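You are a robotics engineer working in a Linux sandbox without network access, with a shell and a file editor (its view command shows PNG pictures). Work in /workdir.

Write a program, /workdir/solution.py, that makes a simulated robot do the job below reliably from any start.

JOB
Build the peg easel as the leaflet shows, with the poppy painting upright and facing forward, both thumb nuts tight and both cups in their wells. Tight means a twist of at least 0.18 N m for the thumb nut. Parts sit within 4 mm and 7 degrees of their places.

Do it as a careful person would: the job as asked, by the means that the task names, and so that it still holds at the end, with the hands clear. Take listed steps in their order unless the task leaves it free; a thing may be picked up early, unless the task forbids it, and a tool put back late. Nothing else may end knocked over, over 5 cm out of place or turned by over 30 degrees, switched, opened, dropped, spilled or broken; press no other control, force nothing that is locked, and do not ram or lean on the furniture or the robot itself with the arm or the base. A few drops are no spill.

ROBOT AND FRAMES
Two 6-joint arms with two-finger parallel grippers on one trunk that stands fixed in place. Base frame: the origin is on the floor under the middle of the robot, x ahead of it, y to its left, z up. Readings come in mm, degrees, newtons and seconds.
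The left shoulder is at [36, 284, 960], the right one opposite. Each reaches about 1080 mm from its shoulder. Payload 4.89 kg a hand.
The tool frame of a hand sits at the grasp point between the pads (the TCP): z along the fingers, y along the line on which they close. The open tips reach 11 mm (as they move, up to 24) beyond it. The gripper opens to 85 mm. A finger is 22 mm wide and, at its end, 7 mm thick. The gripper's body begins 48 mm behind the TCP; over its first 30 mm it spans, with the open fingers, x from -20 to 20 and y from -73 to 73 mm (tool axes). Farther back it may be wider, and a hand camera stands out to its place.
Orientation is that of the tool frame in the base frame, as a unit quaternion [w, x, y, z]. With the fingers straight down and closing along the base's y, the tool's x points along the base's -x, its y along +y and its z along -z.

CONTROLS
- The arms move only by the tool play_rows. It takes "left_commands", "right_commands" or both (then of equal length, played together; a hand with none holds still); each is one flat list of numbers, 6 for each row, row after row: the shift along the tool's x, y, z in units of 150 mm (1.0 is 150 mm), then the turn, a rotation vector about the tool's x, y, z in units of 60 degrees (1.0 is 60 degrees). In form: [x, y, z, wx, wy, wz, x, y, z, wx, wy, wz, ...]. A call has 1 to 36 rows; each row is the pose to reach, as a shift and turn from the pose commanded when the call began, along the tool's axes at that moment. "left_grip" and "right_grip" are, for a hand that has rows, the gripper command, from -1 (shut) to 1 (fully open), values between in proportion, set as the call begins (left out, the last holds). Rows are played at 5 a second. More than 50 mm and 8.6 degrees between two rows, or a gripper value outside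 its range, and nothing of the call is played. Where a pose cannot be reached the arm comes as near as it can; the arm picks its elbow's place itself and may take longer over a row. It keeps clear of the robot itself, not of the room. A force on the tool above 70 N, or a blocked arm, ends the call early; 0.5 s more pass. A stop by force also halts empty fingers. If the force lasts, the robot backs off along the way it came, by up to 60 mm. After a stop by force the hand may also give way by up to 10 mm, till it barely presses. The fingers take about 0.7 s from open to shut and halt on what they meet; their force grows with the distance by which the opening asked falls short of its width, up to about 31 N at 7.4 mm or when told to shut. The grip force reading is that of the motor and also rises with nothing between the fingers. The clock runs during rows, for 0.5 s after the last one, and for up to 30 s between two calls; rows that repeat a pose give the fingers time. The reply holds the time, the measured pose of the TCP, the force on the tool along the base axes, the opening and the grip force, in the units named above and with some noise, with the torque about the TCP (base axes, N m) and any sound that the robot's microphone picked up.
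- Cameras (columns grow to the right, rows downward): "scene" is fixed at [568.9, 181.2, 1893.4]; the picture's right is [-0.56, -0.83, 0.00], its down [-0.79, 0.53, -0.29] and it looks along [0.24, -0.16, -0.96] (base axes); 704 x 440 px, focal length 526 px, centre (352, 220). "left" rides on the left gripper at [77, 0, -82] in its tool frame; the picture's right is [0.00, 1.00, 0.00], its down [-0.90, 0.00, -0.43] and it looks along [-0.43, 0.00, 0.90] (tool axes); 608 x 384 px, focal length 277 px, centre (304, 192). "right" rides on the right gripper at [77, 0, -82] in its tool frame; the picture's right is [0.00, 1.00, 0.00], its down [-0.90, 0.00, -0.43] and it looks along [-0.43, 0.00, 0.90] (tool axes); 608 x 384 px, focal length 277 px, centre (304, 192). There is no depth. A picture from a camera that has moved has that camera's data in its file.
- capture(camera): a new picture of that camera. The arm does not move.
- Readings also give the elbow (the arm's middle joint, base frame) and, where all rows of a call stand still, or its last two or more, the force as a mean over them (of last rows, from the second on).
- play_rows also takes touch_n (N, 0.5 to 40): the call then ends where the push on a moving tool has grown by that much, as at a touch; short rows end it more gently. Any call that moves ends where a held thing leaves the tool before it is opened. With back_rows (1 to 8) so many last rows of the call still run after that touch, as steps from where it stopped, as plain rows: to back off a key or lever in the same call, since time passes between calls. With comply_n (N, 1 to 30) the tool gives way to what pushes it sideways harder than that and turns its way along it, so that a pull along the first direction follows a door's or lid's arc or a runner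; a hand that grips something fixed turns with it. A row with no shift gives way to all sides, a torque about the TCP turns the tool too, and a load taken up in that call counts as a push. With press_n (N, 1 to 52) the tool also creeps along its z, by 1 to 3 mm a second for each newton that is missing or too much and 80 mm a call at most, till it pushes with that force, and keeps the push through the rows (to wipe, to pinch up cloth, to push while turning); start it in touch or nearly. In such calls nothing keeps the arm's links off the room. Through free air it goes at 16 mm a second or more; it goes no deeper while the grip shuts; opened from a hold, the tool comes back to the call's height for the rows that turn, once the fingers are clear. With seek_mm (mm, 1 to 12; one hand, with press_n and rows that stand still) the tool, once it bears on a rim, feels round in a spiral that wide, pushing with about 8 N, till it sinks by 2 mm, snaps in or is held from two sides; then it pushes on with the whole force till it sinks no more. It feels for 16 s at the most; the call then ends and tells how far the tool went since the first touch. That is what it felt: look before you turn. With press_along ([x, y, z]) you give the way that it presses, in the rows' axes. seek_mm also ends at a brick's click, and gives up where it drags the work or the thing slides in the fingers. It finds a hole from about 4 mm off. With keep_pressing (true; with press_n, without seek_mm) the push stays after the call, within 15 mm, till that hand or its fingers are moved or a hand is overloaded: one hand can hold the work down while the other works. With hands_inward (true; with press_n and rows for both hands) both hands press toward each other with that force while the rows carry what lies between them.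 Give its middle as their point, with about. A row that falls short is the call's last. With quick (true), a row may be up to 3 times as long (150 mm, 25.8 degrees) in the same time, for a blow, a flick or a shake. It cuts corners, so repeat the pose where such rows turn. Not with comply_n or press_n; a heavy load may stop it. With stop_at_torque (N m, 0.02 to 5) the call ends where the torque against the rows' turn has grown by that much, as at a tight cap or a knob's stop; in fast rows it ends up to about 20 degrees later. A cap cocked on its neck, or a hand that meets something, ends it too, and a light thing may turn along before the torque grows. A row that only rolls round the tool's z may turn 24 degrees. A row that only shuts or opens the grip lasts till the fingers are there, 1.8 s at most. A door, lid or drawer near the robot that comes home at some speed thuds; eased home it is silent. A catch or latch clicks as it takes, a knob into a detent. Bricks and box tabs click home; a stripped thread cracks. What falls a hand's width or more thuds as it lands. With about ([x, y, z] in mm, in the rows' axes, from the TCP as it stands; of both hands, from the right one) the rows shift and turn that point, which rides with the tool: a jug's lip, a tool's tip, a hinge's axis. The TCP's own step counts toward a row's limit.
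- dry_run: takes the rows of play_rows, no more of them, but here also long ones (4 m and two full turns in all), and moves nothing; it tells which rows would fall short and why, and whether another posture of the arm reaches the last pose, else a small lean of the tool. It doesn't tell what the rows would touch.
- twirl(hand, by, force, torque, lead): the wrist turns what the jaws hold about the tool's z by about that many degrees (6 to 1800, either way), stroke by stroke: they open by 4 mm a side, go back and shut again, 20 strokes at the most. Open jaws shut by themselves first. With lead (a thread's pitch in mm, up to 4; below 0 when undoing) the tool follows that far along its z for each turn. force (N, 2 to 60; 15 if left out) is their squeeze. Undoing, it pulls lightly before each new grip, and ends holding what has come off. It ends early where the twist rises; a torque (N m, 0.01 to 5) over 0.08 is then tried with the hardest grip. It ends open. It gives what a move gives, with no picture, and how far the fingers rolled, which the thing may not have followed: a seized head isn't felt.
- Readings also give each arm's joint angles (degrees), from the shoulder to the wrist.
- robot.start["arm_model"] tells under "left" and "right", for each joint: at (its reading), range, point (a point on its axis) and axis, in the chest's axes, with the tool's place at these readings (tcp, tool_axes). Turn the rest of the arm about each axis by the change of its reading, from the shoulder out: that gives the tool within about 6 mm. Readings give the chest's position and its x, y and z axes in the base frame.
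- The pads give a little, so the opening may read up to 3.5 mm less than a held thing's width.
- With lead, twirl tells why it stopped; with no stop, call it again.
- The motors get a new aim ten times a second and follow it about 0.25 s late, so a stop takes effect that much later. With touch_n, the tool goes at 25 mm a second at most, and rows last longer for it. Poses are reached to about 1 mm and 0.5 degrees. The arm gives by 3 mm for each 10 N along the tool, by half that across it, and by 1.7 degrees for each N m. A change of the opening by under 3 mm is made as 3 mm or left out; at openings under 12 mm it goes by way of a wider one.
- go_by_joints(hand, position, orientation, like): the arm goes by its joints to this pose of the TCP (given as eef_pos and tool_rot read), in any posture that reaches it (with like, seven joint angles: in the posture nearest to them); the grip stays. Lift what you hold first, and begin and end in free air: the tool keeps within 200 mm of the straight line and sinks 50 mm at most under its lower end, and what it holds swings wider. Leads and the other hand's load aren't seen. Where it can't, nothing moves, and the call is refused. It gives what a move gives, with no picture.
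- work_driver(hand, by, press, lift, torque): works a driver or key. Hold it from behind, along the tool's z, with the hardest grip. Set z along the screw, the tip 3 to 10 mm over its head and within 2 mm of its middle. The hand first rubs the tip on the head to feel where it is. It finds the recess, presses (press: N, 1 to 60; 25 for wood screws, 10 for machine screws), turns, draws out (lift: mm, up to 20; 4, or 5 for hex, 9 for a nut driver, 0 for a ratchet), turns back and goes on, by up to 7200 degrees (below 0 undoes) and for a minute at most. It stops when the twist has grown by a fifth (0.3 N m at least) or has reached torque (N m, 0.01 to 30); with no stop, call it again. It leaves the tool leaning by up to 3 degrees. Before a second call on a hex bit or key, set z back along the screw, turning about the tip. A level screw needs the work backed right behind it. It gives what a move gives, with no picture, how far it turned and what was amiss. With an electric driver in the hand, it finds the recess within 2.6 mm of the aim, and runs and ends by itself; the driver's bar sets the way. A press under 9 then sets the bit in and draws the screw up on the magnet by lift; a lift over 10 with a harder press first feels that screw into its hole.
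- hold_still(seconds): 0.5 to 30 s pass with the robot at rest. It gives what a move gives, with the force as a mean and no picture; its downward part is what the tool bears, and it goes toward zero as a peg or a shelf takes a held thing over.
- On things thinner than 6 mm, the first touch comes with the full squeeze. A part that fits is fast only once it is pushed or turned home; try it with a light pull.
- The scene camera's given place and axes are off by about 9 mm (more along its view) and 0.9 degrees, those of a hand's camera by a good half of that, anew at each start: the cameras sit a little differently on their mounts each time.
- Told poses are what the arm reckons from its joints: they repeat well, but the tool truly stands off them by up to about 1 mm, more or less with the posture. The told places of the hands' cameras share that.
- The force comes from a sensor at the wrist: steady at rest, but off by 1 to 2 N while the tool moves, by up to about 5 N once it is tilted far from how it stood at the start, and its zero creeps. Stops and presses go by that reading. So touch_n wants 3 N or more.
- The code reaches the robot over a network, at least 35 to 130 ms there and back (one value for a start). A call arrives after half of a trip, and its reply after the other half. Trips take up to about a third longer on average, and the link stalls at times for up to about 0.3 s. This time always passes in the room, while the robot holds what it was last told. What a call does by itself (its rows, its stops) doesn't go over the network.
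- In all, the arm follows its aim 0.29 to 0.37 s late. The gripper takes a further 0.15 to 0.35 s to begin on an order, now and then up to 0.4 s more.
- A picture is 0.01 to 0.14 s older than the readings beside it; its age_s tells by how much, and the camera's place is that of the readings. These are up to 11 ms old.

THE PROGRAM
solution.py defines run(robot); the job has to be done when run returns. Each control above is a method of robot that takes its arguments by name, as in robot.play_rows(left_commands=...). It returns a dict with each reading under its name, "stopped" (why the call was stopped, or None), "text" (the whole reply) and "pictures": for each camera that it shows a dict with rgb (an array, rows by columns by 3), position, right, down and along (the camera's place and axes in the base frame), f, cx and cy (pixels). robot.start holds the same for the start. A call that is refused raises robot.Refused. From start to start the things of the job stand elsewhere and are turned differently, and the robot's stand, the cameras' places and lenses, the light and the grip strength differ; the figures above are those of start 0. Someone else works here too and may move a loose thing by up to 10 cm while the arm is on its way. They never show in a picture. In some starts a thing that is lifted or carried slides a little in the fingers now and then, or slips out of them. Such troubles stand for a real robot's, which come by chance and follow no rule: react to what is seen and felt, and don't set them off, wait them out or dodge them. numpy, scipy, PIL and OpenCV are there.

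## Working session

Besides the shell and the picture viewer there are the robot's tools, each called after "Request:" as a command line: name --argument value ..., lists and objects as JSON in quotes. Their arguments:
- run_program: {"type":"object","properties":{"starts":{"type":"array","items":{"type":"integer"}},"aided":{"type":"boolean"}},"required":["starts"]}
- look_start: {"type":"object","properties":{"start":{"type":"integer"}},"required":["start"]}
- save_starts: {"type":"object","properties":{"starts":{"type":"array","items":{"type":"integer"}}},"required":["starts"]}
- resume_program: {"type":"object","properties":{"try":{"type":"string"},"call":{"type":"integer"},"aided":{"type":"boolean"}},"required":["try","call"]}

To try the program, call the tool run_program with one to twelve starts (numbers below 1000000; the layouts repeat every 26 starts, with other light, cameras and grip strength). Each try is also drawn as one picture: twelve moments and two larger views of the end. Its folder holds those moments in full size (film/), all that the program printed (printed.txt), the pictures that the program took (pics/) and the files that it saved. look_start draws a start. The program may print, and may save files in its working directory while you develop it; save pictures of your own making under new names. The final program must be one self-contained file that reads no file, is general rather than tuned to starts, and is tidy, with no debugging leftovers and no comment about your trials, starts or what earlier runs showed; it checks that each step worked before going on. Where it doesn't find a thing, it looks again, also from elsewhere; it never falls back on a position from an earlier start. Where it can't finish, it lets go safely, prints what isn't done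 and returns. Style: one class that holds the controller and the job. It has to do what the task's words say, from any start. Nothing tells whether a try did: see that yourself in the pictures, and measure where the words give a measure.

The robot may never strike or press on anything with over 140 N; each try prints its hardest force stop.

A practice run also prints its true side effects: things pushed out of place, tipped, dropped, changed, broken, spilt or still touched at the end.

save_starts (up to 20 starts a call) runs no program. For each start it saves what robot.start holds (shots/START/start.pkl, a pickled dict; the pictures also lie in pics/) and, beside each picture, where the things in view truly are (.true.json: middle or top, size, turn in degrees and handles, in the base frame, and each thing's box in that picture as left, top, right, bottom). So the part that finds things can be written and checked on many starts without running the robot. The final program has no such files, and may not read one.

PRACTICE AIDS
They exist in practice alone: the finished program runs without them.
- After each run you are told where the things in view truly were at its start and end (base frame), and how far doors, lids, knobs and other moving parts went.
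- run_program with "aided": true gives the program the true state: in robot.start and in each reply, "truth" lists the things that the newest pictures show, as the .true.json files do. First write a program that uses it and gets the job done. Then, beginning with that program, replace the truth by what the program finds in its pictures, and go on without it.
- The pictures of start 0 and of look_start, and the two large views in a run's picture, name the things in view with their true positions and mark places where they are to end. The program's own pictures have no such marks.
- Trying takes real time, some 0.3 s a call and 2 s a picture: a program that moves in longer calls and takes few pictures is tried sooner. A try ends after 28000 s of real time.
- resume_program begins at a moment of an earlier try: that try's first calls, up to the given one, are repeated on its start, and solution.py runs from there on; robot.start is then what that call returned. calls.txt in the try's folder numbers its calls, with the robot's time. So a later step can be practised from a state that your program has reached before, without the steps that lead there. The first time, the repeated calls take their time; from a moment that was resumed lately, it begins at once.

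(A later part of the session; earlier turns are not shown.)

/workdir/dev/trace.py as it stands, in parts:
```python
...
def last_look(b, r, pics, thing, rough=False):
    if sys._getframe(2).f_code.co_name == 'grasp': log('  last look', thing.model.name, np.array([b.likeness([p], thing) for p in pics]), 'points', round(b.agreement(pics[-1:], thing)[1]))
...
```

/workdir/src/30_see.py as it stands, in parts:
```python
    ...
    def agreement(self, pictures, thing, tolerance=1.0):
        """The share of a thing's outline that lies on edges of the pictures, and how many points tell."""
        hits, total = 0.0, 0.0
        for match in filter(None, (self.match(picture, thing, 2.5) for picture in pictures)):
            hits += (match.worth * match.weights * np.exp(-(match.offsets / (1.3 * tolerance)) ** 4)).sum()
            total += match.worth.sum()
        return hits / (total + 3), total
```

```bash
cd /workdir && cat dev/trace.py && cat dev/build.sh && wc -l src/*.py && ls runs | tail -15
```

```text
# ======== development tracer
import pickle, time, os, traceback
np.set_printoptions(precision=2, suppress=True, linewidth=200)
COUNT = [0, 0]
KEEP = []; T0 = time.time()
def log(*a):
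    with open('log.txt', 'a') as f: print(f"[{COUNT[0]}]", *a, file=f)
_print = print
def print(*a, **k):
    if not k: log('PRINT', *a)
    _print(*a, **k)
_call = EaselBuilder.call
def call(self, control, **k):
    COUNT[0] += 1
    r = _call(self, control, **k)
    if control == 'capture': COUNT[1] += 1
    extra = {a: (np.round(v, 2).tolist() if not isinstance(v, (str, bool)) else v) for a, v in k.items() if 'commands' not in a and a != 'camera'}
    side = 'left' if 'left_commands' in k or k.get('hand') == 'left' else 'right'
    sound = [l for l in r['text'].split('\n') if 'sound' in l.lower() or 'heard' in l.lower()]
    if control != 'capture' and control != 'hold_still' and (r.get('stopped') or sound or any('grip' not in a for a in extra) or extra.get(side + '_grip') == -1):
        log('   ', side[0], control if control != 'play_rows' else '', extra, 'pos', np.array(self.reading[side + '_eef_pos']), 'F', np.array(self.reading[side + '_force']), 'T', np.array(self.reading[side + '_torque']),
            'gap', self.reading[side + '_finger_gap'], (r.get('stopped') or '').replace('the force on the tool changed by as much as was asked','TOUCH').split('; the commanded')[0][:250], *sound, {a: v for a, v in r.items() if not a.startswith(('left_', 'right_', 'chest', 'pictures', 'truth', 'text', 'stopped', 'left j', 'right j')) and a != 't'} or '')
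    return r
EaselBuilder.call = call
def wrap(name, before=None, after=None):
    f = getattr(EaselBuilder, name)
    def g(self, *a, **k):
        if before: before(self, *a, **k)
        try: r = f(self, *a, **k)
        except Setback as e:
            if not getattr(e, 'told', 0): e.told = 1; log('SETBACK in', name, ':', e)
            raise
        except Exception as e:
            if not getattr(e, 'told', 0):
                import traceback; e.told = 1; log('SETBACK BUG in', name, ':', traceback.format_exc())
            raise
        if after: after(self, r, *a, **k)
        return r
    setattr(EaselBuilder, name, g)
def overlay(b, p, things, scale=2):
    o = cv2.resize(p.rgb, None, fx=scale, fy=scale, interpolation=cv2.INTER_CUBIC)
    for t in things:
        m = b.match(p, t, 2.5)
        if m:
            for u, n, f, w in zip(m.pixels, m.normals, m.offsets, m.weights):
                cv2.circle(o, tuple(np.int32((u - n * f + .5) * scale)), 1, (0, 0, 255) if abs(f) < 1 and w > .3 else (255, 0, 255), -1)
    return o
def snap(b, pics, things, tag):
    if pics: cv2.imwrite(f'o{COUNT[0]:04d}_{tag}.jpg', np.hstack([overlay(b, p, things) for p in pics[:3]])[..., ::-1], [1, 85])
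def slim(pics): return [Record(**{**vars(p), 'layers': {}}) for p in pics]
def state(b): return {k: v for k, v in vars(b).items() if k != 'robot'}
ALL_MODELS = [BASE, UPRIGHT, LEDGE, HOLDER, RAIL, PAINTING, PEG, NUT, CUP, BLOCK, BOARD, RACK]
class Pk(pickle.Pickler):
    def persistent_id(self, o): return next((m.name for m in ALL_MODELS if m is o), None)
class Un(pickle.Unpickler):
    def persistent_load(self, n): return next(m for m in ALL_MODELS if m.name == n)
def checkpoint(b, tag, extra=None):
    with open(f'c{COUNT[0]:04d}_{tag}.pkl', 'wb') as f: Pk(f).dump((state(b), COUNT[0], extra))
def restore(b, path):
    st, COUNT[0], extra = Un(open(path, 'rb')).load(); vars(b).update(st); return extra
def yaw_of(T): return np.degrees(np.arctan2(T[1, 0], T[0, 0]))
def told(b, t): return f"{t.model.name} {b.middle(t)} yaw {yaw_of(b.where(t)):.1f} tilt {angle(b.where(t)[:3, 2], UP):.1f}"
wrap('take_stock', after=lambda b, r: (log('stock', b.table, [untwist(b.mount[s]) for s in SIDES]), checkpoint(b, 'stock')))
wrap('inspect', after=lambda b, r, t, s: (log('inspect', s, told(b, t), 'like', round(b.likeness(r, t), 2), len(r)), snap(b, r, [t], 'inspect_' + t.model.name)))
wrap('find_again', before=lambda b, t: log('FIND AGAIN', told(b, t)), after=lambda b, r, t: log('  found', told(b, t)))
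wrap('grasp', before=lambda b, t, p, pics: log('grasp', p.side, t.model.name, 'cost', round(p.cost, 1), 'open', p.opening, 'tip', carry(p.grasp.pose, [0, 0, tip(p.grasp.width)]), 'z', p.grasp.pose[:3, 2], 'x', p.grasp.pose[:3, 0], 'DETOUR' * hasattr(p, 'place')))
_cap = EaselBuilder.capture
def capture(self, side):
    p = _cap(self, side); KEEP.append(p); del KEEP[:-4]; return p
EaselBuilder.capture = capture
G0 = {}
wrap('measure_grip', before=lambda b, s: G0.update(g=b.held[s].grip), after=lambda b, r, s: (log('  grip', 'like', round(r, 2), 'change', untwist(shift(z=-12) @ b.held[s].grip @ inverse(G0['g']) @ shift(z=12))), snap(b, KEEP[-1:], [b.held[s]], 'grip')))
def fe0(b, pics, part=None):
    G0.update(g=part and (part.grip if part.seat is None else part.seat), b=b.base.pose)
    if KEEP_FITS and (part or not any(b.held.values())): checkpoint(b, 'fit', (slim(pics), part))
def fe1(b, r, pics, part=None):
    if part is None and any(b.held.values()): return
    ups = [t for t in b.all_of(UPRIGHT) if t.seat is not None]; h = [part] if part else []
    ch = '' if not part else untwist(shift(z=-12) @ part.grip @ inverse(G0['g']) @ shift(z=12)) if part.seat is None else untwist(inverse(part.meant) @ part.seat)
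    log('  fit base', untwist(inverse(G0['b']) @ b.base.pose), 'part', ch, 'like', np.array([[b.likeness([p], t) for p in pics] for t in [b.base] + h]).ravel(),
        'tops', *[(inverse(MAST)[:3, :3] @ (carry(t.seat, [0, 0, 240]) - carry(t.meant, [0, 0, 240]))).round(1) for t in ups])
    snap(b, pics, b.family(b.base) + h, 'fit')
KEEP_FITS = False
wrap('fit_easel', fe0, fe1)
for n in ('travel', 'fetch', 'bring', 'move_base', 'align'): wrap(n)
def tr(b, *names):
    for t in b.reading.get('truth', []):
        if any(n in t['name'] for n in names) and 'board' not in t['name'] and 'leaflet' not in t['name']: log('    TRUE', t['name'], t['centre'], t['yaw'], t['tilt'], 'on mast', carry(inverse(b.base.pose @ MAST @ shift(z=-SOCKET_DEPTH)), t['centre']).round(1))

wrap('fit_grip', before=lambda b, s, P: G0.update(g2=b.held[s].grip), after=lambda b, r, s, P: len(P) > 1 and log('  grip2', 'like', round(r, 2), 'change', untwist(shift(z=-12) @ b.held[s].grip @ inverse(G0['g2']) @ shift(z=12))))
def pl1(b, r, side, poses, gap=None, **k):
    if not r and not k and apart(b.tool(side), b.aim[side])[0] > 3: log('  SHORT', side, b.aim[side][:3, 3], apart(b.tool(side), b.aim[side]), *[l for l in b.reading['text'].split('\n') if 'row ' in l])
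wrap('play', after=pl1)

def al1(b, r, side, task):
    log('  aligned', untwist(inverse(b.base.pose @ b.seat_of(task, task.twin, task.tight + 4)) @ b.held[side].pose))
wrap('align', after=al1)
wrap('advance', after=lambda b, r, side, task, *a, **k: log('  left', round(b.height_left(side, task), 1)))
wrap('enter', after=lambda b, r, side, task, feel: log('  entered', r, round(b.height_left(side, task), 1)))
def ex1(b, r, task):
    if r:
        h, m = b.offsets(task, b.where(task.part))
        log('EXAMINED', task.model.name, 'like', round(b.likeness(r, task.part), 2), 'height', round(h, 1), 'miss', length(m).round(1), 'lean', round(angle(task.part.seat[:3, 2], task.part.meant[:3, 2]), 1), 'HOME' if b.is_home(task) else 'not home'); snap(b, r, b.family(b.base), 'examine')
    else: log('EXAMINED', task.model.name, 'GONE'); snap(b, KEEP[-3:], b.family(b.base), 'examine')
    tr(b, task.model.name)
wrap('examine', after=ex1)
wrap('install', before=lambda b, task: (log('=== install', task.model.name, 't', b.reading['t'], 'real', round(time.time() - T0)), checkpoint(b, 'install')))
wrap('move_base', before=lambda b, goal: (log('=== move base'), checkpoint(b, 'move')))
wrap('make_room', before=lambda b: log('MAKE ROOM'))
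wrap('recover', before=lambda b, task, keep: checkpoint(b, 'recover'))
for n in ('observe', 'put_away', 'lay_down', 'take_hold_again', 'tighten', 'check_hold'): wrap(n)

wrap('survey', before=lambda b, jitter: log('survey; known', [t.model.name for t in b.things]))
wrap('review', before=lambda b: log('review'), after=lambda b, r: (log('reviewed', [t.done for t in b.tasks]), snap(b, KEEP[-2:], b.family(b.base), 'review')))
wrap('run', after=lambda b, r: log('END t', b.reading['t'], 'real', round(time.time() - T0), 'pics', COUNT[1]))
def pegs(b):
    M = inverse(b.base.pose @ MAST @ shift(z=-SOCKET_DEPTH))
    return [carry(M, t['centre']).round(1).tolist() for t in b.reading.get('truth', []) if t['name'] == 'easel peg']
def st1(b, r, side, goal, gap, sink=0, **k):
    T = np.array(b.reading[side + '_torque']) @ b.aim[side][:3, :3]
    if gap > 30: log('     back t', b.reading['t'], 'j', b.reading[side + '_joint angles'][6])
    else: log('     stroke t', b.reading['t'], 'j', b.reading[side + '_joint angles'][6], 'Tz', round(T[2], 3), 'other F', b.force(OTHER[side]))
wrap('stroke', after=st1)
wrap('choose_hands', after=lambda b, p, t: log('  hands', p.side, p.end, round(p.cost, 1), p.grasp.pose[:3, 2], p.grasp.pose[:3, 0]))
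wrap('tighten', after=lambda b, r, t, p: log('  tightened', t.fast, 't', b.reading['t']))
wrap('capture', after=lambda b, r, s: b.tasks[7].done and pegs(b) and log('     pegs', b.reading['t'], pegs(b)))
wrap('choose_drag', after=lambda b, p, t: log('DRAG', told(b, t), p and (p.side, round(p.cost, 1), p.move, p.tool[:3, 2])))
def last_look(b, r, pics, thing, rough=False):
    if sys._getframe(2).f_code.co_name == 'grasp': log('  last look', thing.model.name, np.array([b.likeness([p], thing) for p in pics]), 'points', round(b.agreement(pics[-1:], thing)[1]))
import sys
wrap('settle', after=last_look)
LATEST = []
wrap('capture', after=lambda b, r, s: LATEST.append(b.reading.get('truth', [])) or LATEST.__delitem__(slice(0, -3)))
NAME_OF = {'base': 'easel base', 'upright': 'easel upright', 'ledge': 'canvas ledge', 'holder': 'top canvas holder', 'rail': 'head rail', 'painting': 'poppy field painting', 'peg': 'easel peg', 'nut': 'thumb nut', 'cup': 'dipper cup'}
def verdict(b, r):
    if not b.base: return
    log('OWN base', b.base.pose[:2, 3], round(yaw_of(b.base.pose), 1), 'fast', [t.fast for t in b.tasks[8:10]])
    T = list(b.robot.capture(camera='scene').get('truth', [])) + [t for L in LATEST[::-1] for t in L]
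    if not T: return
    q = next(t for t in T if t['name'] == 'easel base'); B = shift(*q['centre'][:2], 740) @ turn('z', q['yaw']); out = []; ok = True
    for task in b.tasks:
        P = B @ task.seat; c = carry(P, task.model.middle); C = [t for t in T if t['name'] == NAME_OF[task.model.name]]
        t = min(C, key=lambda t: length(c - t['centre']) // 15) if C else None
        if t is None or length(c - t['centre']) > 40: out.append(task.model.name + ' UNSEEN'); ok &= task.model is PEG; continue
        d, tilt = length(c - t['centre']), abs(t['tilt'] - angle(P[:3, 2], UP))
        yaw = 0 if task.model.round else abs((t['yaw'] - q['yaw'] + 180) % 360 - 180)
        if task.model is UPRIGHT or task.model is RAIL: yaw = min(yaw, 180 - yaw)
        good = d < 4 and tilt < 7 and yaw < 7; ok &= good
        out.append(f"{task.model.name[:3]} {d:.1f}" + ('' if good else f" BAD tilt {tilt:.0f} yaw {yaw:.0f}"))
    log('VERDICT', 'OK' if ok else 'FAILED', ' | '.join(out))
wrap('run', after=verdict)
#!/bin/bash
# build.sh [dev files...] : joins src pieces into solution.py
cd /workdir; cat src/*.py "$@" > solution.py; python3 -m py_compile solution.py && wc -l solution.py
   433 src/10_head.py
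   361 src/20_arm.py
   228 src/30_see.py
   241 src/40_find.py
   179 src/50_look.py
   176 src/60_plan.py
   181 src/70_hand.py
   287 src/75_mount.py
   102 src/77_nut.py
   163 src/80_job.py
  2351 total
038_start5
038_start52
038_start53
039_start47
039_start52
039_start55
039_start56
039_start59
039_start60
039_start61
039_start62
039_start63
039_start67
039_start71
039_start76
```

```bash
cd /workdir && python3 - <<'E'
s=open('dev/trace.py').read()
s=s.replace("def last_look(b, r, pics, thing, rough=False):","def last_look(b, r, pics, thing, *a, **k):").replace("b.agreement(pics[-1:], thing)[1]","b.agreement(pics[:1], thing)[1]")
open('dev/trace.py','w').write(s)
E
dev/build.sh dev/trace.py; cat src/10_head.py
```

```text
2504 solution.py
"""Builds the peg easel of the leaflet with two arms, their hand cameras and their force sensors.

Lengths are in mm, angles in degrees, poses are 4 x 4 matrices. The base is first set with its front
to the robot, for the uprights and the pegs, and then turned round, so that its top leans into reach.
Parts are found by fitting the edges of their models to the pictures.
"""
from functools import lru_cache
from itertools import islice, product
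from types import SimpleNamespace as Record

import cv2
import numpy as np
from scipy.sparse.csgraph import dijkstra
from scipy.spatial.transform import Rotation

EYE = np.eye(4)
UP = np.array([0.0, 0.0, 1.0])
SIDES = {"left": 1, "right": -1}
OTHER = {"left": "right", "right": "left"}


# ---------------------------------------------------------------- poses

def shift(x=0.0, y=0.0, z=0.0):
    pose = np.eye(4)
    pose[:3, 3] = x, y, z
    return pose


def spin(vector):
    pose = np.eye(4)
    pose[:3, :3] = Rotation.from_rotvec(np.radians(vector)).as_matrix()
    return pose


def turn(axis, degrees):
    return spin(np.eye(3)["xyz".index(axis)] * degrees)


def twist(vector):
    return shift(*vector[:3]) @ spin(vector[3:])


def untwist(pose):
    return np.r_[pose[:3, 3], np.degrees(Rotation.from_matrix(pose[:3, :3]).as_rotvec())]


def inverse(pose):
    return np.linalg.inv(pose)


def carry(pose, points):
    return np.asarray(points, float) @ pose[:3, :3].T + pose[:3, 3]


def length(vectors):
    return np.linalg.norm(vectors, axis=-1)


def unit(vectors):
    vectors = np.asarray(vectors, float)
    return vectors / np.maximum(length(vectors), 1e-9)[..., None]


def frame(origin, z, y):
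    """The pose at origin with this z axis, and its y axis as near to y as can be."""
    pose = np.eye(4)
    z = unit(z)
    x = unit(np.cross(y, z))
    pose[:3] = np.c_[x, np.cross(z, x), z, origin]
    return pose


def angle(a, b):
    return np.degrees(np.arccos(np.clip(unit(a) @ unit(b), -1, 1)))


def apart(a, b):
    """Distance and angle between two poses."""
    step = untwist(inverse(a) @ b)
    return length(step[:3]), length(step[3:])


DOWN = turn("y", 180)


# ---------------------------------------------------------------- solids

def box(low, high, place=EYE):
    low, high = np.array(low, float), np.array(high, float)
    return place @ shift(*(low + high) / 2), (high - low) / 2


def rod(bottom, top, radius, place=EYE):
    return place @ shift(z=(bottom + top) / 2), np.array([radius, radius, (top - bottom) / 2])


def dots(points):
    """Points as balls: rows of centre and radius."""
    return np.c_[points, np.zeros(len(points))]


def ring(radius, count):
    """Points, tangents and outward normals of a circle about z."""
    a = (np.arange(count) + 0.5) * 2 * np.pi / count
    out = np.c_[np.cos(a), np.sin(a), 0 * a]
    return out * radius, np.cross(UP, out), out


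def round_hole(place, diameter):
    points, tangents, out = ring(diameter / 2, 12 if diameter < 20 else 28)
    return carry(place, points), tangents @ place[:3, :3].T, -out @ place[:3, :3].T, place[:3, 2]


def square_hole(place, width, depth):
    points, tangents = [], []
    for quarter, (half, off) in enumerate([(width / 2, depth / 2), (depth / 2, width / 2)] * 2):
        side = place @ turn("z", 90 * quarter)
        points.append(carry(side, [[t * half, -off, 0] for t in (-0.7, -0.25, 0.25, 0.7)]))
        tangents.append(np.tile(side[:3, 0], (4, 1)))
    points, tangents = np.vstack(points), np.vstack(tangents)
    return points, tangents, np.cross(place[:3, 2], tangents), place[:3, 2]


def box_edges(place, half):
    """Rows of point, tangent, both face normals and both face widths along the edges of a box."""
    rows = []
    for k in range(3):
        i, j = (k + 1) % 3, (k + 2) % 3
        count = int(np.clip(half[k] / 2, 3, 44))
        for a, b in ((-1, -1), (-1, 1), (1, -1), (1, 1)):
            for t in (np.arange(count) + 0.5) / count * 2 - 1:
                point = np.zeros(3)
                point[[k, i, j]] = t * (half[k] - 1), a * half[i], b * half[j]
                rows.append(np.r_[carry(place, point), place[:3, k], a * place[:3, i], b * place[:3, j],
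                                  2 * half[j], 2 * half[i]])
    return np.array(rows)


def rod_edges(place, half, eye):
    """The same rows for the rims of a rod and for its sides as seen from eye."""
    radius, height = half[0], half[2]
    points, tangents, out = ring(radius, 24 if radius > 5 else 8)
    sizes = np.tile([2 * height, 2 * radius], (len(out), 1))
    rows = [np.c_[points + s * height * UP, tangents, out, 0 * out + s * UP, sizes] for s in (-1, 1)]
    eye = carry(inverse(place), eye)
    if length(eye[:2]) > radius * 1.05:
        for s in (-1, 1):
            a = np.arctan2(eye[1], eye[0]) + s * np.arccos(radius / length(eye[:2]))
            side = np.array([np.cos(a), np.sin(a), 0])
            to_eye = unit(eye * [1, 1, 0] - radius * side)
            rows += [np.r_[radius * side + z * UP, UP, side + to_eye, side - to_eye, 99, 99][None]
                     for z in np.linspace(1.5 - height, height - 1.5, int(0.8 * height)) if height > 2.5]
    rows = np.vstack(rows)
    rows[:, :12] = (rows[:, :12].reshape(-1, 4, 3) @ place[:3, :3].T).reshape(-1, 12)
    rows[:, :3] += place[:3, 3]
    return rows


def crossing(points, eye, place, half, is_rod=False):
    """At which shares of their way to eye the points enter a solid and leave it."""
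    back = inverse(place)
    start = carry(back, points)
    way = carry(back, eye) - start
    way[np.abs(way) < 1e-9] = 1e-9
    a, b = (-half - start) / way, (half - start) / way
    enter, leave = np.minimum(a, b).max(1), np.maximum(a, b).min(1)
    if is_rod:
        square = (way[:, :2] ** 2).sum(1)
        middle = -(start[:, :2] * way[:, :2]).sum(1) / square
        chord = np.sqrt(np.maximum(middle ** 2 - ((start[:, :2] ** 2).sum(1) - half[0] ** 2) / square, 0))
        enter, leave = np.maximum(enter, middle - chord), np.minimum(leave, middle + chord)
    return np.maximum(enter, 0), np.minimum(leave, 1)


def hidden(points, eye, place, half, is_rod=False):
    """Which points the solid hides from eye."""
    return np.less(*crossing(points, eye, place, half - 0.25, is_rod))


def gleaming(points, eye, up):
    """Which points are hidden by a cup where it looks grey: in its mouth and where it mirrors what is above."""
    enter, leave = crossing(points, eye, *CUP.solids[0])
    surface, sight = points + leave[:, None] * (eye - points), unit(points - eye)
    normals = np.where(np.abs(surface[:, 2:] - 15) > 14.9, UP, unit(surface * [1, 1, 0]))
    mirrored = sight - 2 * (sight * normals).sum(1)[:, None] * normals
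    return (enter < leave) & ((surface[:, 2] > 29.9) | ((mirrored * up).sum(1) > 0))


def distances(points, place, half, is_rod=False):
    """Distances from a solid's surface, negative inside."""
    local = np.abs((points - place[:3, 3]) @ place[:3, :3])
    over = np.stack([length(local[..., :2]) - half[0], local[..., 2] - half[2]], -1) if is_rod else local - half
    return length(np.maximum(over, 0)) + np.minimum(over.max(-1), 0)


def resting(attitude, cloud, middle):
    """The pose in this attitude that has middle over the origin and the lowest point of cloud at height 0."""
    return shift(*-carry(attitude, middle)[:2], -carry(attitude, cloud)[:, 2].min()) @ attitude


def shape(name, boxes=(), rods=(), holes=(), rests=(EYE,), lays=(), twins=(EYE,), colour="wood", enough=0.68):
    """A model: its solids, the edges that a picture shows, how it may be found lying (best first), how else
    it can be laid and its equivalent poses."""
    edges, cloud = [np.zeros((0, 14))], []
    for k, (place, half) in enumerate(boxes):
        rows = box_edges(place, half)
        for other in list(boxes[:k]) + list(boxes[k + 1:]):
            rows = rows[distances(rows[:, :3], *other) > 0.3]
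        edges.append(rows)
        cloud += [rows[::3, :3], carry(place, half * (np.indices((2, 2, 2)).reshape(3, -1).T * 2 - 1))]
    for place, half in rods:
        cloud += [carry(place, ring(half[0], 12)[0] + z * half[2] * UP) for z in (-1, 0, 1)]
    cloud = np.vstack(cloud)
    middle = (cloud.min(0) + cloud.max(0)) / 2
    rests, lays = ([resting(attitude, cloud, middle) for attitude in group] for group in (rests, [rests[0], *lays]))
    return Record(name=name, boxes=boxes, rods=rods, holes=holes, edges=np.vstack(edges), cloud=cloud, middle=middle,
                  radius=length(cloud - middle).max(), rests=rests, lays=lays, twins=twins, colour=colour,
                  round=not boxes, solids=[(*s, False) for s in boxes] + [(*s, True) for s in rods], grasps=[],
                  enough=enough)


def outline(model, eye, focal):
    """Points, tangents, outward directions and kinds (0 crease, 1 silhouette, 2 hole) of the visible edges."""
    rows = np.vstack([model.edges] + [rod_edges(place, half, eye) for place, half in model.rods])
    is_open = model is CUP and unit(eye - 30 * UP)[2] > 0.3
    rows = rows[rows[:, 2] < 23] if is_open else rows
    sight = eye - rows[:, :3]
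    facing = np.c_[(sight * rows[:, 6:9]).sum(1), (sight * rows[:, 9:12]).sum(1)]
    pixels = focal * facing * rows[:, 12:] / (sight ** 2).sum(1)[:, None]
    seen = (facing > 0).any(1) & ~((facing > 0).all(1) & (pixels.min(1) < 2.5))
    rows, facing = rows[seen], facing[seen]
    parts = [(rows[:, :3], rows[:, 3:6], rows[:, 6:9] + rows[:, 9:12], 1 - (facing > 0).all(1))]
    for points, tangents, out, normal in model.holes:
        if unit(eye - points[0]) @ normal > 0.3:
            parts.append((points, tangents, out, np.full(len(points), 2)))
    points, tangents, out, kinds = (np.concatenate(p) for p in zip(*parts))
    seen = ~np.any([hidden(points, eye, *solid) for solid in model.solids], axis=0)
    if model is CUP:
        points[kinds < 2, :2] *= 0.962 + 0.0028 * points[kinds < 2, 2:]
    if is_open:
        floor, along, outward = ring(15.45, 28)
        inside = length((floor + (eye - floor) * 29 / (eye[2] - 1))[:, :2]) < 14.5
        seen = np.r_[seen & ((kinds == 2) | (inside.sum() < 9)), inside]
        parts = (points, tangents, out, kinds), (floor + UP, along, outward, np.zeros(len(floor), int))
        points, tangents, out, kinds = (np.concatenate(p) for p in zip(*parts))
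    return points[seen], tangents[seen], out[seen], kinds[seen]


# ---------------------------------------------------------------- the hand

LENS = frame([76.6, 0, -81.6], [-0.4302, 0, 0.9027], [-0.9027, 0, -0.4302])
SIGHT = frame([0, 0, 12], [0, 0, 12] - LENS[:3, 3], [0, 1, 0])
COMPLIANCE = np.array([0.15, 0.15, 0.3])


def tip(gap):
    """How far the fingertips reach beyond the TCP at this opening."""
    return np.sqrt(57.15 ** 2 - (gap / 2 - 6) ** 2) - 33.15


@lru_cache(maxsize=None)
def hand_balls(gap):
    """Rows of centre and radius of balls that fill the hand, in the tool frame."""
    y, z = gap / 2, tip(gap)
    knuckle = -68 - 20 * (gap / 85) ** 2
    finger = [(x, y + 3.5, z - d, 3.5) for x in (-7.5, 0, 7.5) for d in (3.5, 11, 19, 27, 34)]
    finger += [(x, y + t, z, 0) for x in (-11, 11) for t in (0, 7)]
    finger += [(x, y + 7.5, z - d, 6) for x in (-5, 5) for d in (13, 23, 33)]
    finger += [(x, y + 10, z - 48, 11) for x in (-9, 9)] + [(x, y / 2 + 11, z / 2 - 65, 11) for x in (-9, 9)]
    finger += [(0, y + 23, z - 52, 13), (0, y / 2 + 40, (z - 52 + knuckle) / 2, 14), (0, 56, knuckle, 14),
               (0, 13, -68, 21), (0, 22, -88, 22), (84, 7, -98, 19)]
    finger = np.array(finger, float)
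    body = [(0, 0, -d, 42) for d in (122, 148, 175, 205)] + [(0, 0, -242, 64), (0, 0, -265, 62),
                                                             (-44, 0, -102, 25), (55, 0, -115, 10)]
    return np.vstack([finger, finger * [1, -1, 1, 1], body])


def span(gap):
    """Points in the space between the fingers, in the tool frame."""
    return np.array([(0, y * gap, tip(gap) - d) for y in (-0.3, -0.1, 0.1, 0.3) for d in (6, 22, 38)])


# Shares of the shoulder, the elbow and the wrist's three corners in a ball's centre, and its radius.
ARM_BALLS = np.array([(1 - t, t, -1, 1, 0, 100) for t in (0.3, 0.5, 0.7, 0.85, 1)]
                     + [(0, 1 - t, t, 0, 0, min(102 - 48 * t, 92)) for t in np.linspace(0, 1, 10)]
                     + [(0, 0, 1 - t, t, 0, 66) for t in (-0.2, 0.3, 0.65, 1)]
                     + [(0, 0, 0, 1 - t, t, 64) for t in (-0.25, 0.5)])


def finger_mask(gap, lens, picture):
    """Where a hand's picture shows its own fingers."""
    y, z = gap / 2, tip(gap)
    pieces = [[(11.5, y - 0.3, z + 0.5), (11.5, y + 8, z + 0.5), (11.5, y - 0.3, z - 38), (11.5, y + 8, z - 38)],
              [(11, y + 2, z - 6), (11, y + 14, z - 6), (11, y + 2, z - 45), (11, y + 16, z - 45)],
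              [(20, y + 1, z - 38), (20, y + 18, z - 38), (20, 2, -70), (20, 22, -70)],
              [(15, y + 8, z - 38), (15, y + 33, z - 43), (15, 70, -72), (15, y + 8, z - 60)]]
    mask = np.zeros(picture.rgb.shape[:2], np.uint8)
    for piece in pieces:
        corners = np.vstack([piece, np.array(piece) * [-1, 1, 1]])
        for side in (1, -1):
            pixels = project(picture, lens, corners * [1, side, 1])[0]
            cv2.fillConvexPoly(mask, cv2.convexHull(np.int32(np.round(pixels))), 1)
    return mask


def pinch(point, tilt, width, place=EYE, cost=0.0):
    """Both grasps whose fingertips end at point, closing along y and leaning by tilt from -z, in the axes of place."""
    tool = place @ shift(*point) @ turn("y", 180 + tilt) @ shift(z=-tip(width))
    return [Record(pose=tool @ turn("z", roll), width=width, cost=cost) for roll in (0, 180)]


def pinches(place, width, depth, spots, tilts):
    """Grasps on a bar along place's x whose top is at place; spots and tilts map values to their costs."""
    grasps = []
    for spot, spot_cost in spots.items():
        for tilt, tilt_cost in tilts.items():
            sin = np.sin(np.radians(tilt))
            point = [spot - min(depth, 20) / 2 * sin, 0, 11 * abs(sin) - depth]
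            grasps += pinch(point, tilt, width, place, spot_cost + tilt_cost)
    return grasps


def leaning(*tilts, each=0.03):
    return {sign * tilt: each * tilt for tilt in tilts for sign in (1, -1)}


# ---------------------------------------------------------------- the kit

LEAN = 12.0
MAST = shift(0, 14.6, 55) @ turn("x", -LEAN)
FOOTPRINT = np.array([110.0, 103.0, 300.0])
SOCKET_DEPTH = 36.0
PEG_HEAD = 17.4
BOARD_THICKNESS = 6.0
THREAD_LENGTH, THREAD_PITCH = 7.0, 1.0
NUT_TORQUE = 0.27
NUT_OPENING, LEDGE_OPENING = 34, 68
STROKE = 167.0
EASY_REACH, FULL_REACH = 800.0, 830.0
STEEP, LEVEL = (45, 60, 72), (65, 80, 90)
ALL_ROUND = [turn("z", a) for a in range(0, 360, 15)]
ON_END = [turn("y", 90), turn("y", -90)]

BASE = shape(
    "base",
    [box((-110, -19, -44.5), (110, 19, 0), MAST), box((-110, -102.5, 16), (110, -54.5, 30))]
    + [box((x - 10.6, -102, 0), (x + 10.6, 102, 16)) for x in (-89.8, 89.8)],
    holes=[square_hole(MAST @ shift(x), 20.7, 16.6) for x in (-60, 60)]
    + [round_hole(shift(x, -78.5, 30), 34.6) for x in (-45, 45)])
UPRIGHT = shape(
    "upright", [box((-10, -8, 0), (10, 8, 240))], [rod(240, 270, 2.5)],
    [round_hole(turn("x", 90 * s) @ shift(0, 56 * s, 8), 7) for s in (1, -1)],
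    rests=[turn("x", -90), turn("y", 90)], lays=[turn("y", 90)], twins=[EYE, turn("z", 180)])
LEDGE = shape(
    "ledge", [box((-110, -27, 0), (110, 27, 20)), box((-110, -27, 20), (110, -17.5, 29))],
    holes=[square_hole(shift(x, 11, z) @ turn("x", a), 20.7, 16.6) for x in (-60, 60) for z, a in ((20, 0), (0, 180))],
    rests=[EYE, turn("x", 169), turn("x", 90), turn("x", -90)], lays=ON_END)
HOLDER = shape(
    "holder", [box((-80, -27, 9), (80, 27, 23)), box((-80, -27, 0), (80, -19.5, 9)), box((-80, 20, 0), (80, 27, 9))],
    holes=[square_hole(shift(x, 11, z) @ turn("x", a), 20.7, 16.6) for x in (-60, 60) for z, a in ((23, 0), (9, 180))],
    rests=[turn("x", a) for a in (0, 180, 90, -90)], lays=ON_END)
RAIL = shape(
    "rail", [box((-80, -12, 0), (80, 12, 16))],
    holes=[round_hole(shift(x, 0, z) @ turn("x", a), 8.6) for x in (-60, 60) for z, a in ((16, 0), (0, 180))],
    rests=[EYE, turn("x", 90)], lays=ON_END, twins=[EYE, turn("z", 180)])
PAINTING = shape("painting", [box((-90, -8, 0), (90, 8, 130))], colour="canvas", enough=0.35)
PEG = shape("peg", rods=[rod(0, PEG_HEAD, 7.7), rod(-23.5, 0, 2.7), rod(-26, -23.5, 1.7)],
            rests=[turn("y", 90), EYE, turn("y", 180)], twins=ALL_ROUND, colour="red", enough=0.5)
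NUT = shape("nut", rods=[rod(5, 14, 12.7), rod(0, 5, 7.7)],
            holes=[round_hole(shift(z=14), 6), round_hole(turn("x", 180), 7.8)],
            rests=[EYE, turn("y", 40), turn("y", 90), turn("y", 180)], lays=[turn("y", 90)], twins=ALL_ROUND,
            colour="brass", enough=0.48)
CUP = shape("cup", rods=[rod(0, 30, 16.6)], holes=[round_hole(shift(z=30), 34.1)],
            rests=[EYE, turn("y", 20), turn("y", 90)], lays=[turn("y", 90)], twins=ALL_ROUND, colour="metal",
            enough=0.55)
BLOCK = shape("peg block", [box((-40.5, -13, 0), (40.5, 13, 30))],
              holes=[round_hole(shift(x, 0, 30), 7) for x in (-27, 27)], enough=0.6)
RACK = shape("rack", [box((-60, y - 6, 0), (60, y + 6, 20)) for y in (-15, 15)])
BOARD = shape("parts board", [box((-150, -130, 0), (150, 130, BOARD_THICKNESS)),
                              box((140, -130, BOARD_THICKNESS), (150, 130, 18))], colour="board", enough=0.58)
STOCK = [(BASE, 1), (BOARD, 2), (LEDGE, 1), (HOLDER, 1), (PAINTING, 1), (UPRIGHT, 2), (RAIL, 1), (BLOCK, 1),
         (CUP, 2), (NUT, 2), (PEG, 2)]

BASE.grasps = (pinches(MAST, 38, 30, {0: 0}, leaning(0, 15, 30))
               + pinches(shift(0, -78.5, 30), 48, 20, {0: 1}, leaning(0, 15, 30, 45)))
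UPRIGHT.grasps = pinches(frame([0, -8, 0], [0, -1, 0], [-1, 0, 0]), 20, 13.5,
                         {65: 0, 80: 0.3, 100: 0.8, 120: 1.5}, leaning(0, 8, 18, 30, each=0.02))
UPRIGHT.grasps += pinches(frame([10, 0, 0], [1, 0, 0], [0, -1, 0]), 16, 16,
                          {80: 2, 110: 2.5}, leaning(0, 20, 40, each=0.02))
for end in (1, -1):
    LEDGE.grasps += pinches(shift(z=20), 54, 17.5, {95 * end: 0}, {end * t: 0.01 * t for t in (20, 30, 40)})
LEDGE.grasps += pinches(shift(z=20), 54, 17.5, {0: 0}, leaning(0, 20))
HOLDER.grasps = pinches(shift(z=23), 54, 20, {0: 0, -15: 0.5, 15: 0.5}, leaning(0, 10, 20, 30))
RAIL.grasps = pinches(shift(z=16), 24, 13.5, {0: 0, -20: 0.5, 20: 0.5}, leaning(0, 15, 30))
for bar, faces in (
        (LEDGE, [(0, 20, 0, 54, 17), (0, 0, 180, 54, 16), (-27, 14.5, 90, 29, 20), (27, 10, -90, 20, 20)]),
        (HOLDER, [(0, 23, 0, 54, 20), (0, 0, 180, 54, 20), (-27, 11.5, 90, 23, 20), (27, 11.5, -90, 23, 20)]),
        (RAIL, [(0, 16, 0, 24, 13.5), (-12, 8, 90, 16, 20)])):
    for (y, z, roll, width, depth), end in product(faces, (1, -1)):
        bar.grasps += pinches(shift(0, y, z) @ turn("x", roll), width, depth,
                              {end * (bar.cloud[:, 0].max() - 25): 4}, {end * 45: 0})
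PAINTING.grasps = pinches(shift(z=130), 16, 17, {0: 0, -15: 0.5, 15: 0.5}, leaning(0, 10, 20, 30))
for tilt in (0, 20, 40, 55, 65, 80):
    PEG.grasps += pinch([min(11 * np.cos(np.radians(tilt)) - 6, 0.5) * (tilt > 45) - 2 * (25 < tilt < 45), 0, 3.5],
                        tilt, 16, cost=0.015 * tilt)
for off, depth in product((0, -5, 5), (6, 4)):
    PEG.grasps += pinch([off, -4, -depth], 0, 44, turn("x", 90), cost=5 - depth / 2)
for (spot, width), tilt in product(((9, 16), (3, 16), (-3, 16), (-13, 5.4)), (70, 90, 110)):
    PEG.grasps += pinch([11 * abs(np.cos(np.radians(tilt))) - 5.5, 0, spot], tilt, width, cost=3 - spot / 15)
PEG.grasps += pinch([-3, 0, 8], 130, 16, cost=3)
NUT.grasps = pinch([0, 0, 3], 0, 26) + pinch([-8, 0, 9], 90, 26, cost=2) + pinch([0, 0, 11.5], 180, 26, cost=2)
for tilt, point in ((25, [-3, 0, 7.2]), (45, [-3, 0, 10.3]), (55, [-3, 0, 11.5]), (135, [-3, 0, 4])):
    NUT.grasps += pinch(point, tilt, 26, cost=1)
NUT_GRASP = pinch([0, 0, 5], 0, 26)[0].pose
for tilt in (0, 10, 20, 35, 50):
    sin = np.sin(np.radians(tilt))
    CUP.grasps += pinch([-8 * sin, 0, 14 + 8 * sin], tilt, 34, cost=0.03 * tilt)
for tilt, point in ((40, [-5, 0, 12]), (90, [-7, 0, 15]), (130, [-6, 0, 13]), (140, [-5, 0, 14]), (180, [0, 0, 16])):
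    CUP.grasps += pinch(point, tilt, 34, cost=2)


# ---------------------------------------------------------------- pictures

def project(picture, lens, points):
    """Pixels and depths of points, seen from the pose lens."""
    local = (np.asarray(points, float) - lens[:3, 3]) @ lens[:3, :3]
    return picture.centre + picture.f * local[..., :2] / np.maximum(local[..., 2:], 1), local[..., 2]


def sample(image, pixels):
    pixels = np.float32(pixels)
    return cv2.remap(image, pixels[..., 0], pixels[..., 1], cv2.INTER_CUBIC, borderMode=cv2.BORDER_REPLICATE)
```

Request:
run_program --starts '[52]' --aided true

```text
start 52: the program ran to its end; ended at 2106 s after 1029 calls; force stops 0; side effects: none; picture: runs/040_start52/film.png
truly, at the start (base frame, mm): easel base middle [813.0, -14.0, 770.0], turned 0.0 degrees; easel upright middle [863.0, 205.0, 754.0], turned -90.0 degrees; easel peg middle [776.0, 379.0, 762.0], turned 1.0 degrees; dipper cup middle [703.0, 284.0, 759.0], turned 102.0 degrees; easel upright middle [863.0, 149.0, 754.0], turned -90.0 degrees; easel peg middle [819.0, 416.0, 748.0], turned 96.0 degrees; dipper cup middle [699.0, -348.0, 759.0], turned 149.0 degrees; canvas ledge middle [861.0, -203.0, 760.0], turned -1.0 degrees; poppy field painting middle [857.0, -387.0, 811.0], turned 179.0 degrees; top canvas holder middle [904.0, -294.0, 757.0], turned -1.0 degrees; head rail middle [900.0, 265.0, 754.0], turned 0.0 degrees; thumb nut middle [947.0, 404.0, 747.0], turned 102.0 degrees; thumb nut middle [882.0, 384.0, 747.0], turned 45.0 degrees; ledge parts board middle [859.0, -292.0, 753.0], turned -91.0 degrees; upright parts board middle [860.0, 245.0, 758.0], turned -90.0 degrees
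truly, at the end (base frame, mm): easel base middle [800.0, -8.0, 770.0], turned 88.0 degrees; dipper cup middle [880.0, 35.0, 775.0], turned 176.0 degrees; easel upright middle [763.0, -67.0, 892.0], turned 88.0 degrees; dipper cup middle [878.0, -55.0, 775.0], turned 71.0 degrees; canvas ledge middle [787.0, -7.0, 838.0], turned 88.0 degrees; poppy field painting middle [778.0, -8.0, 908.0], turned 88.0 degrees; top canvas holder middle [759.0, -7.0, 973.0], turned 88.0 degrees; head rail middle [740.0, -6.0, 1002.0], turned 88.0 degrees; thumb nut middle [737.0, -66.0, 1017.0], turned -65.0 degrees; thumb nut middle [741.0, 54.0, 1017.0], turned -78.0 degrees
Setback: the left arm was stopped: stopped in row 5 (left hand): the held thing left the tool; the commanded pose is now the measured one.
Setback: the left arm was stopped: stopped in row 7 (left hand): the held thing left the tool; the commanded pose is now the measured one.
Setback: the left arm was stopped: stopped in row 7 (left hand): the held thing left the tool; the commanded pose is now the measured one.
Setback: the left arm was stopped: stopped in row 8 (left hand): the held thing left the tool; the commanded pose is now the measured one.
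The easel is built.
```

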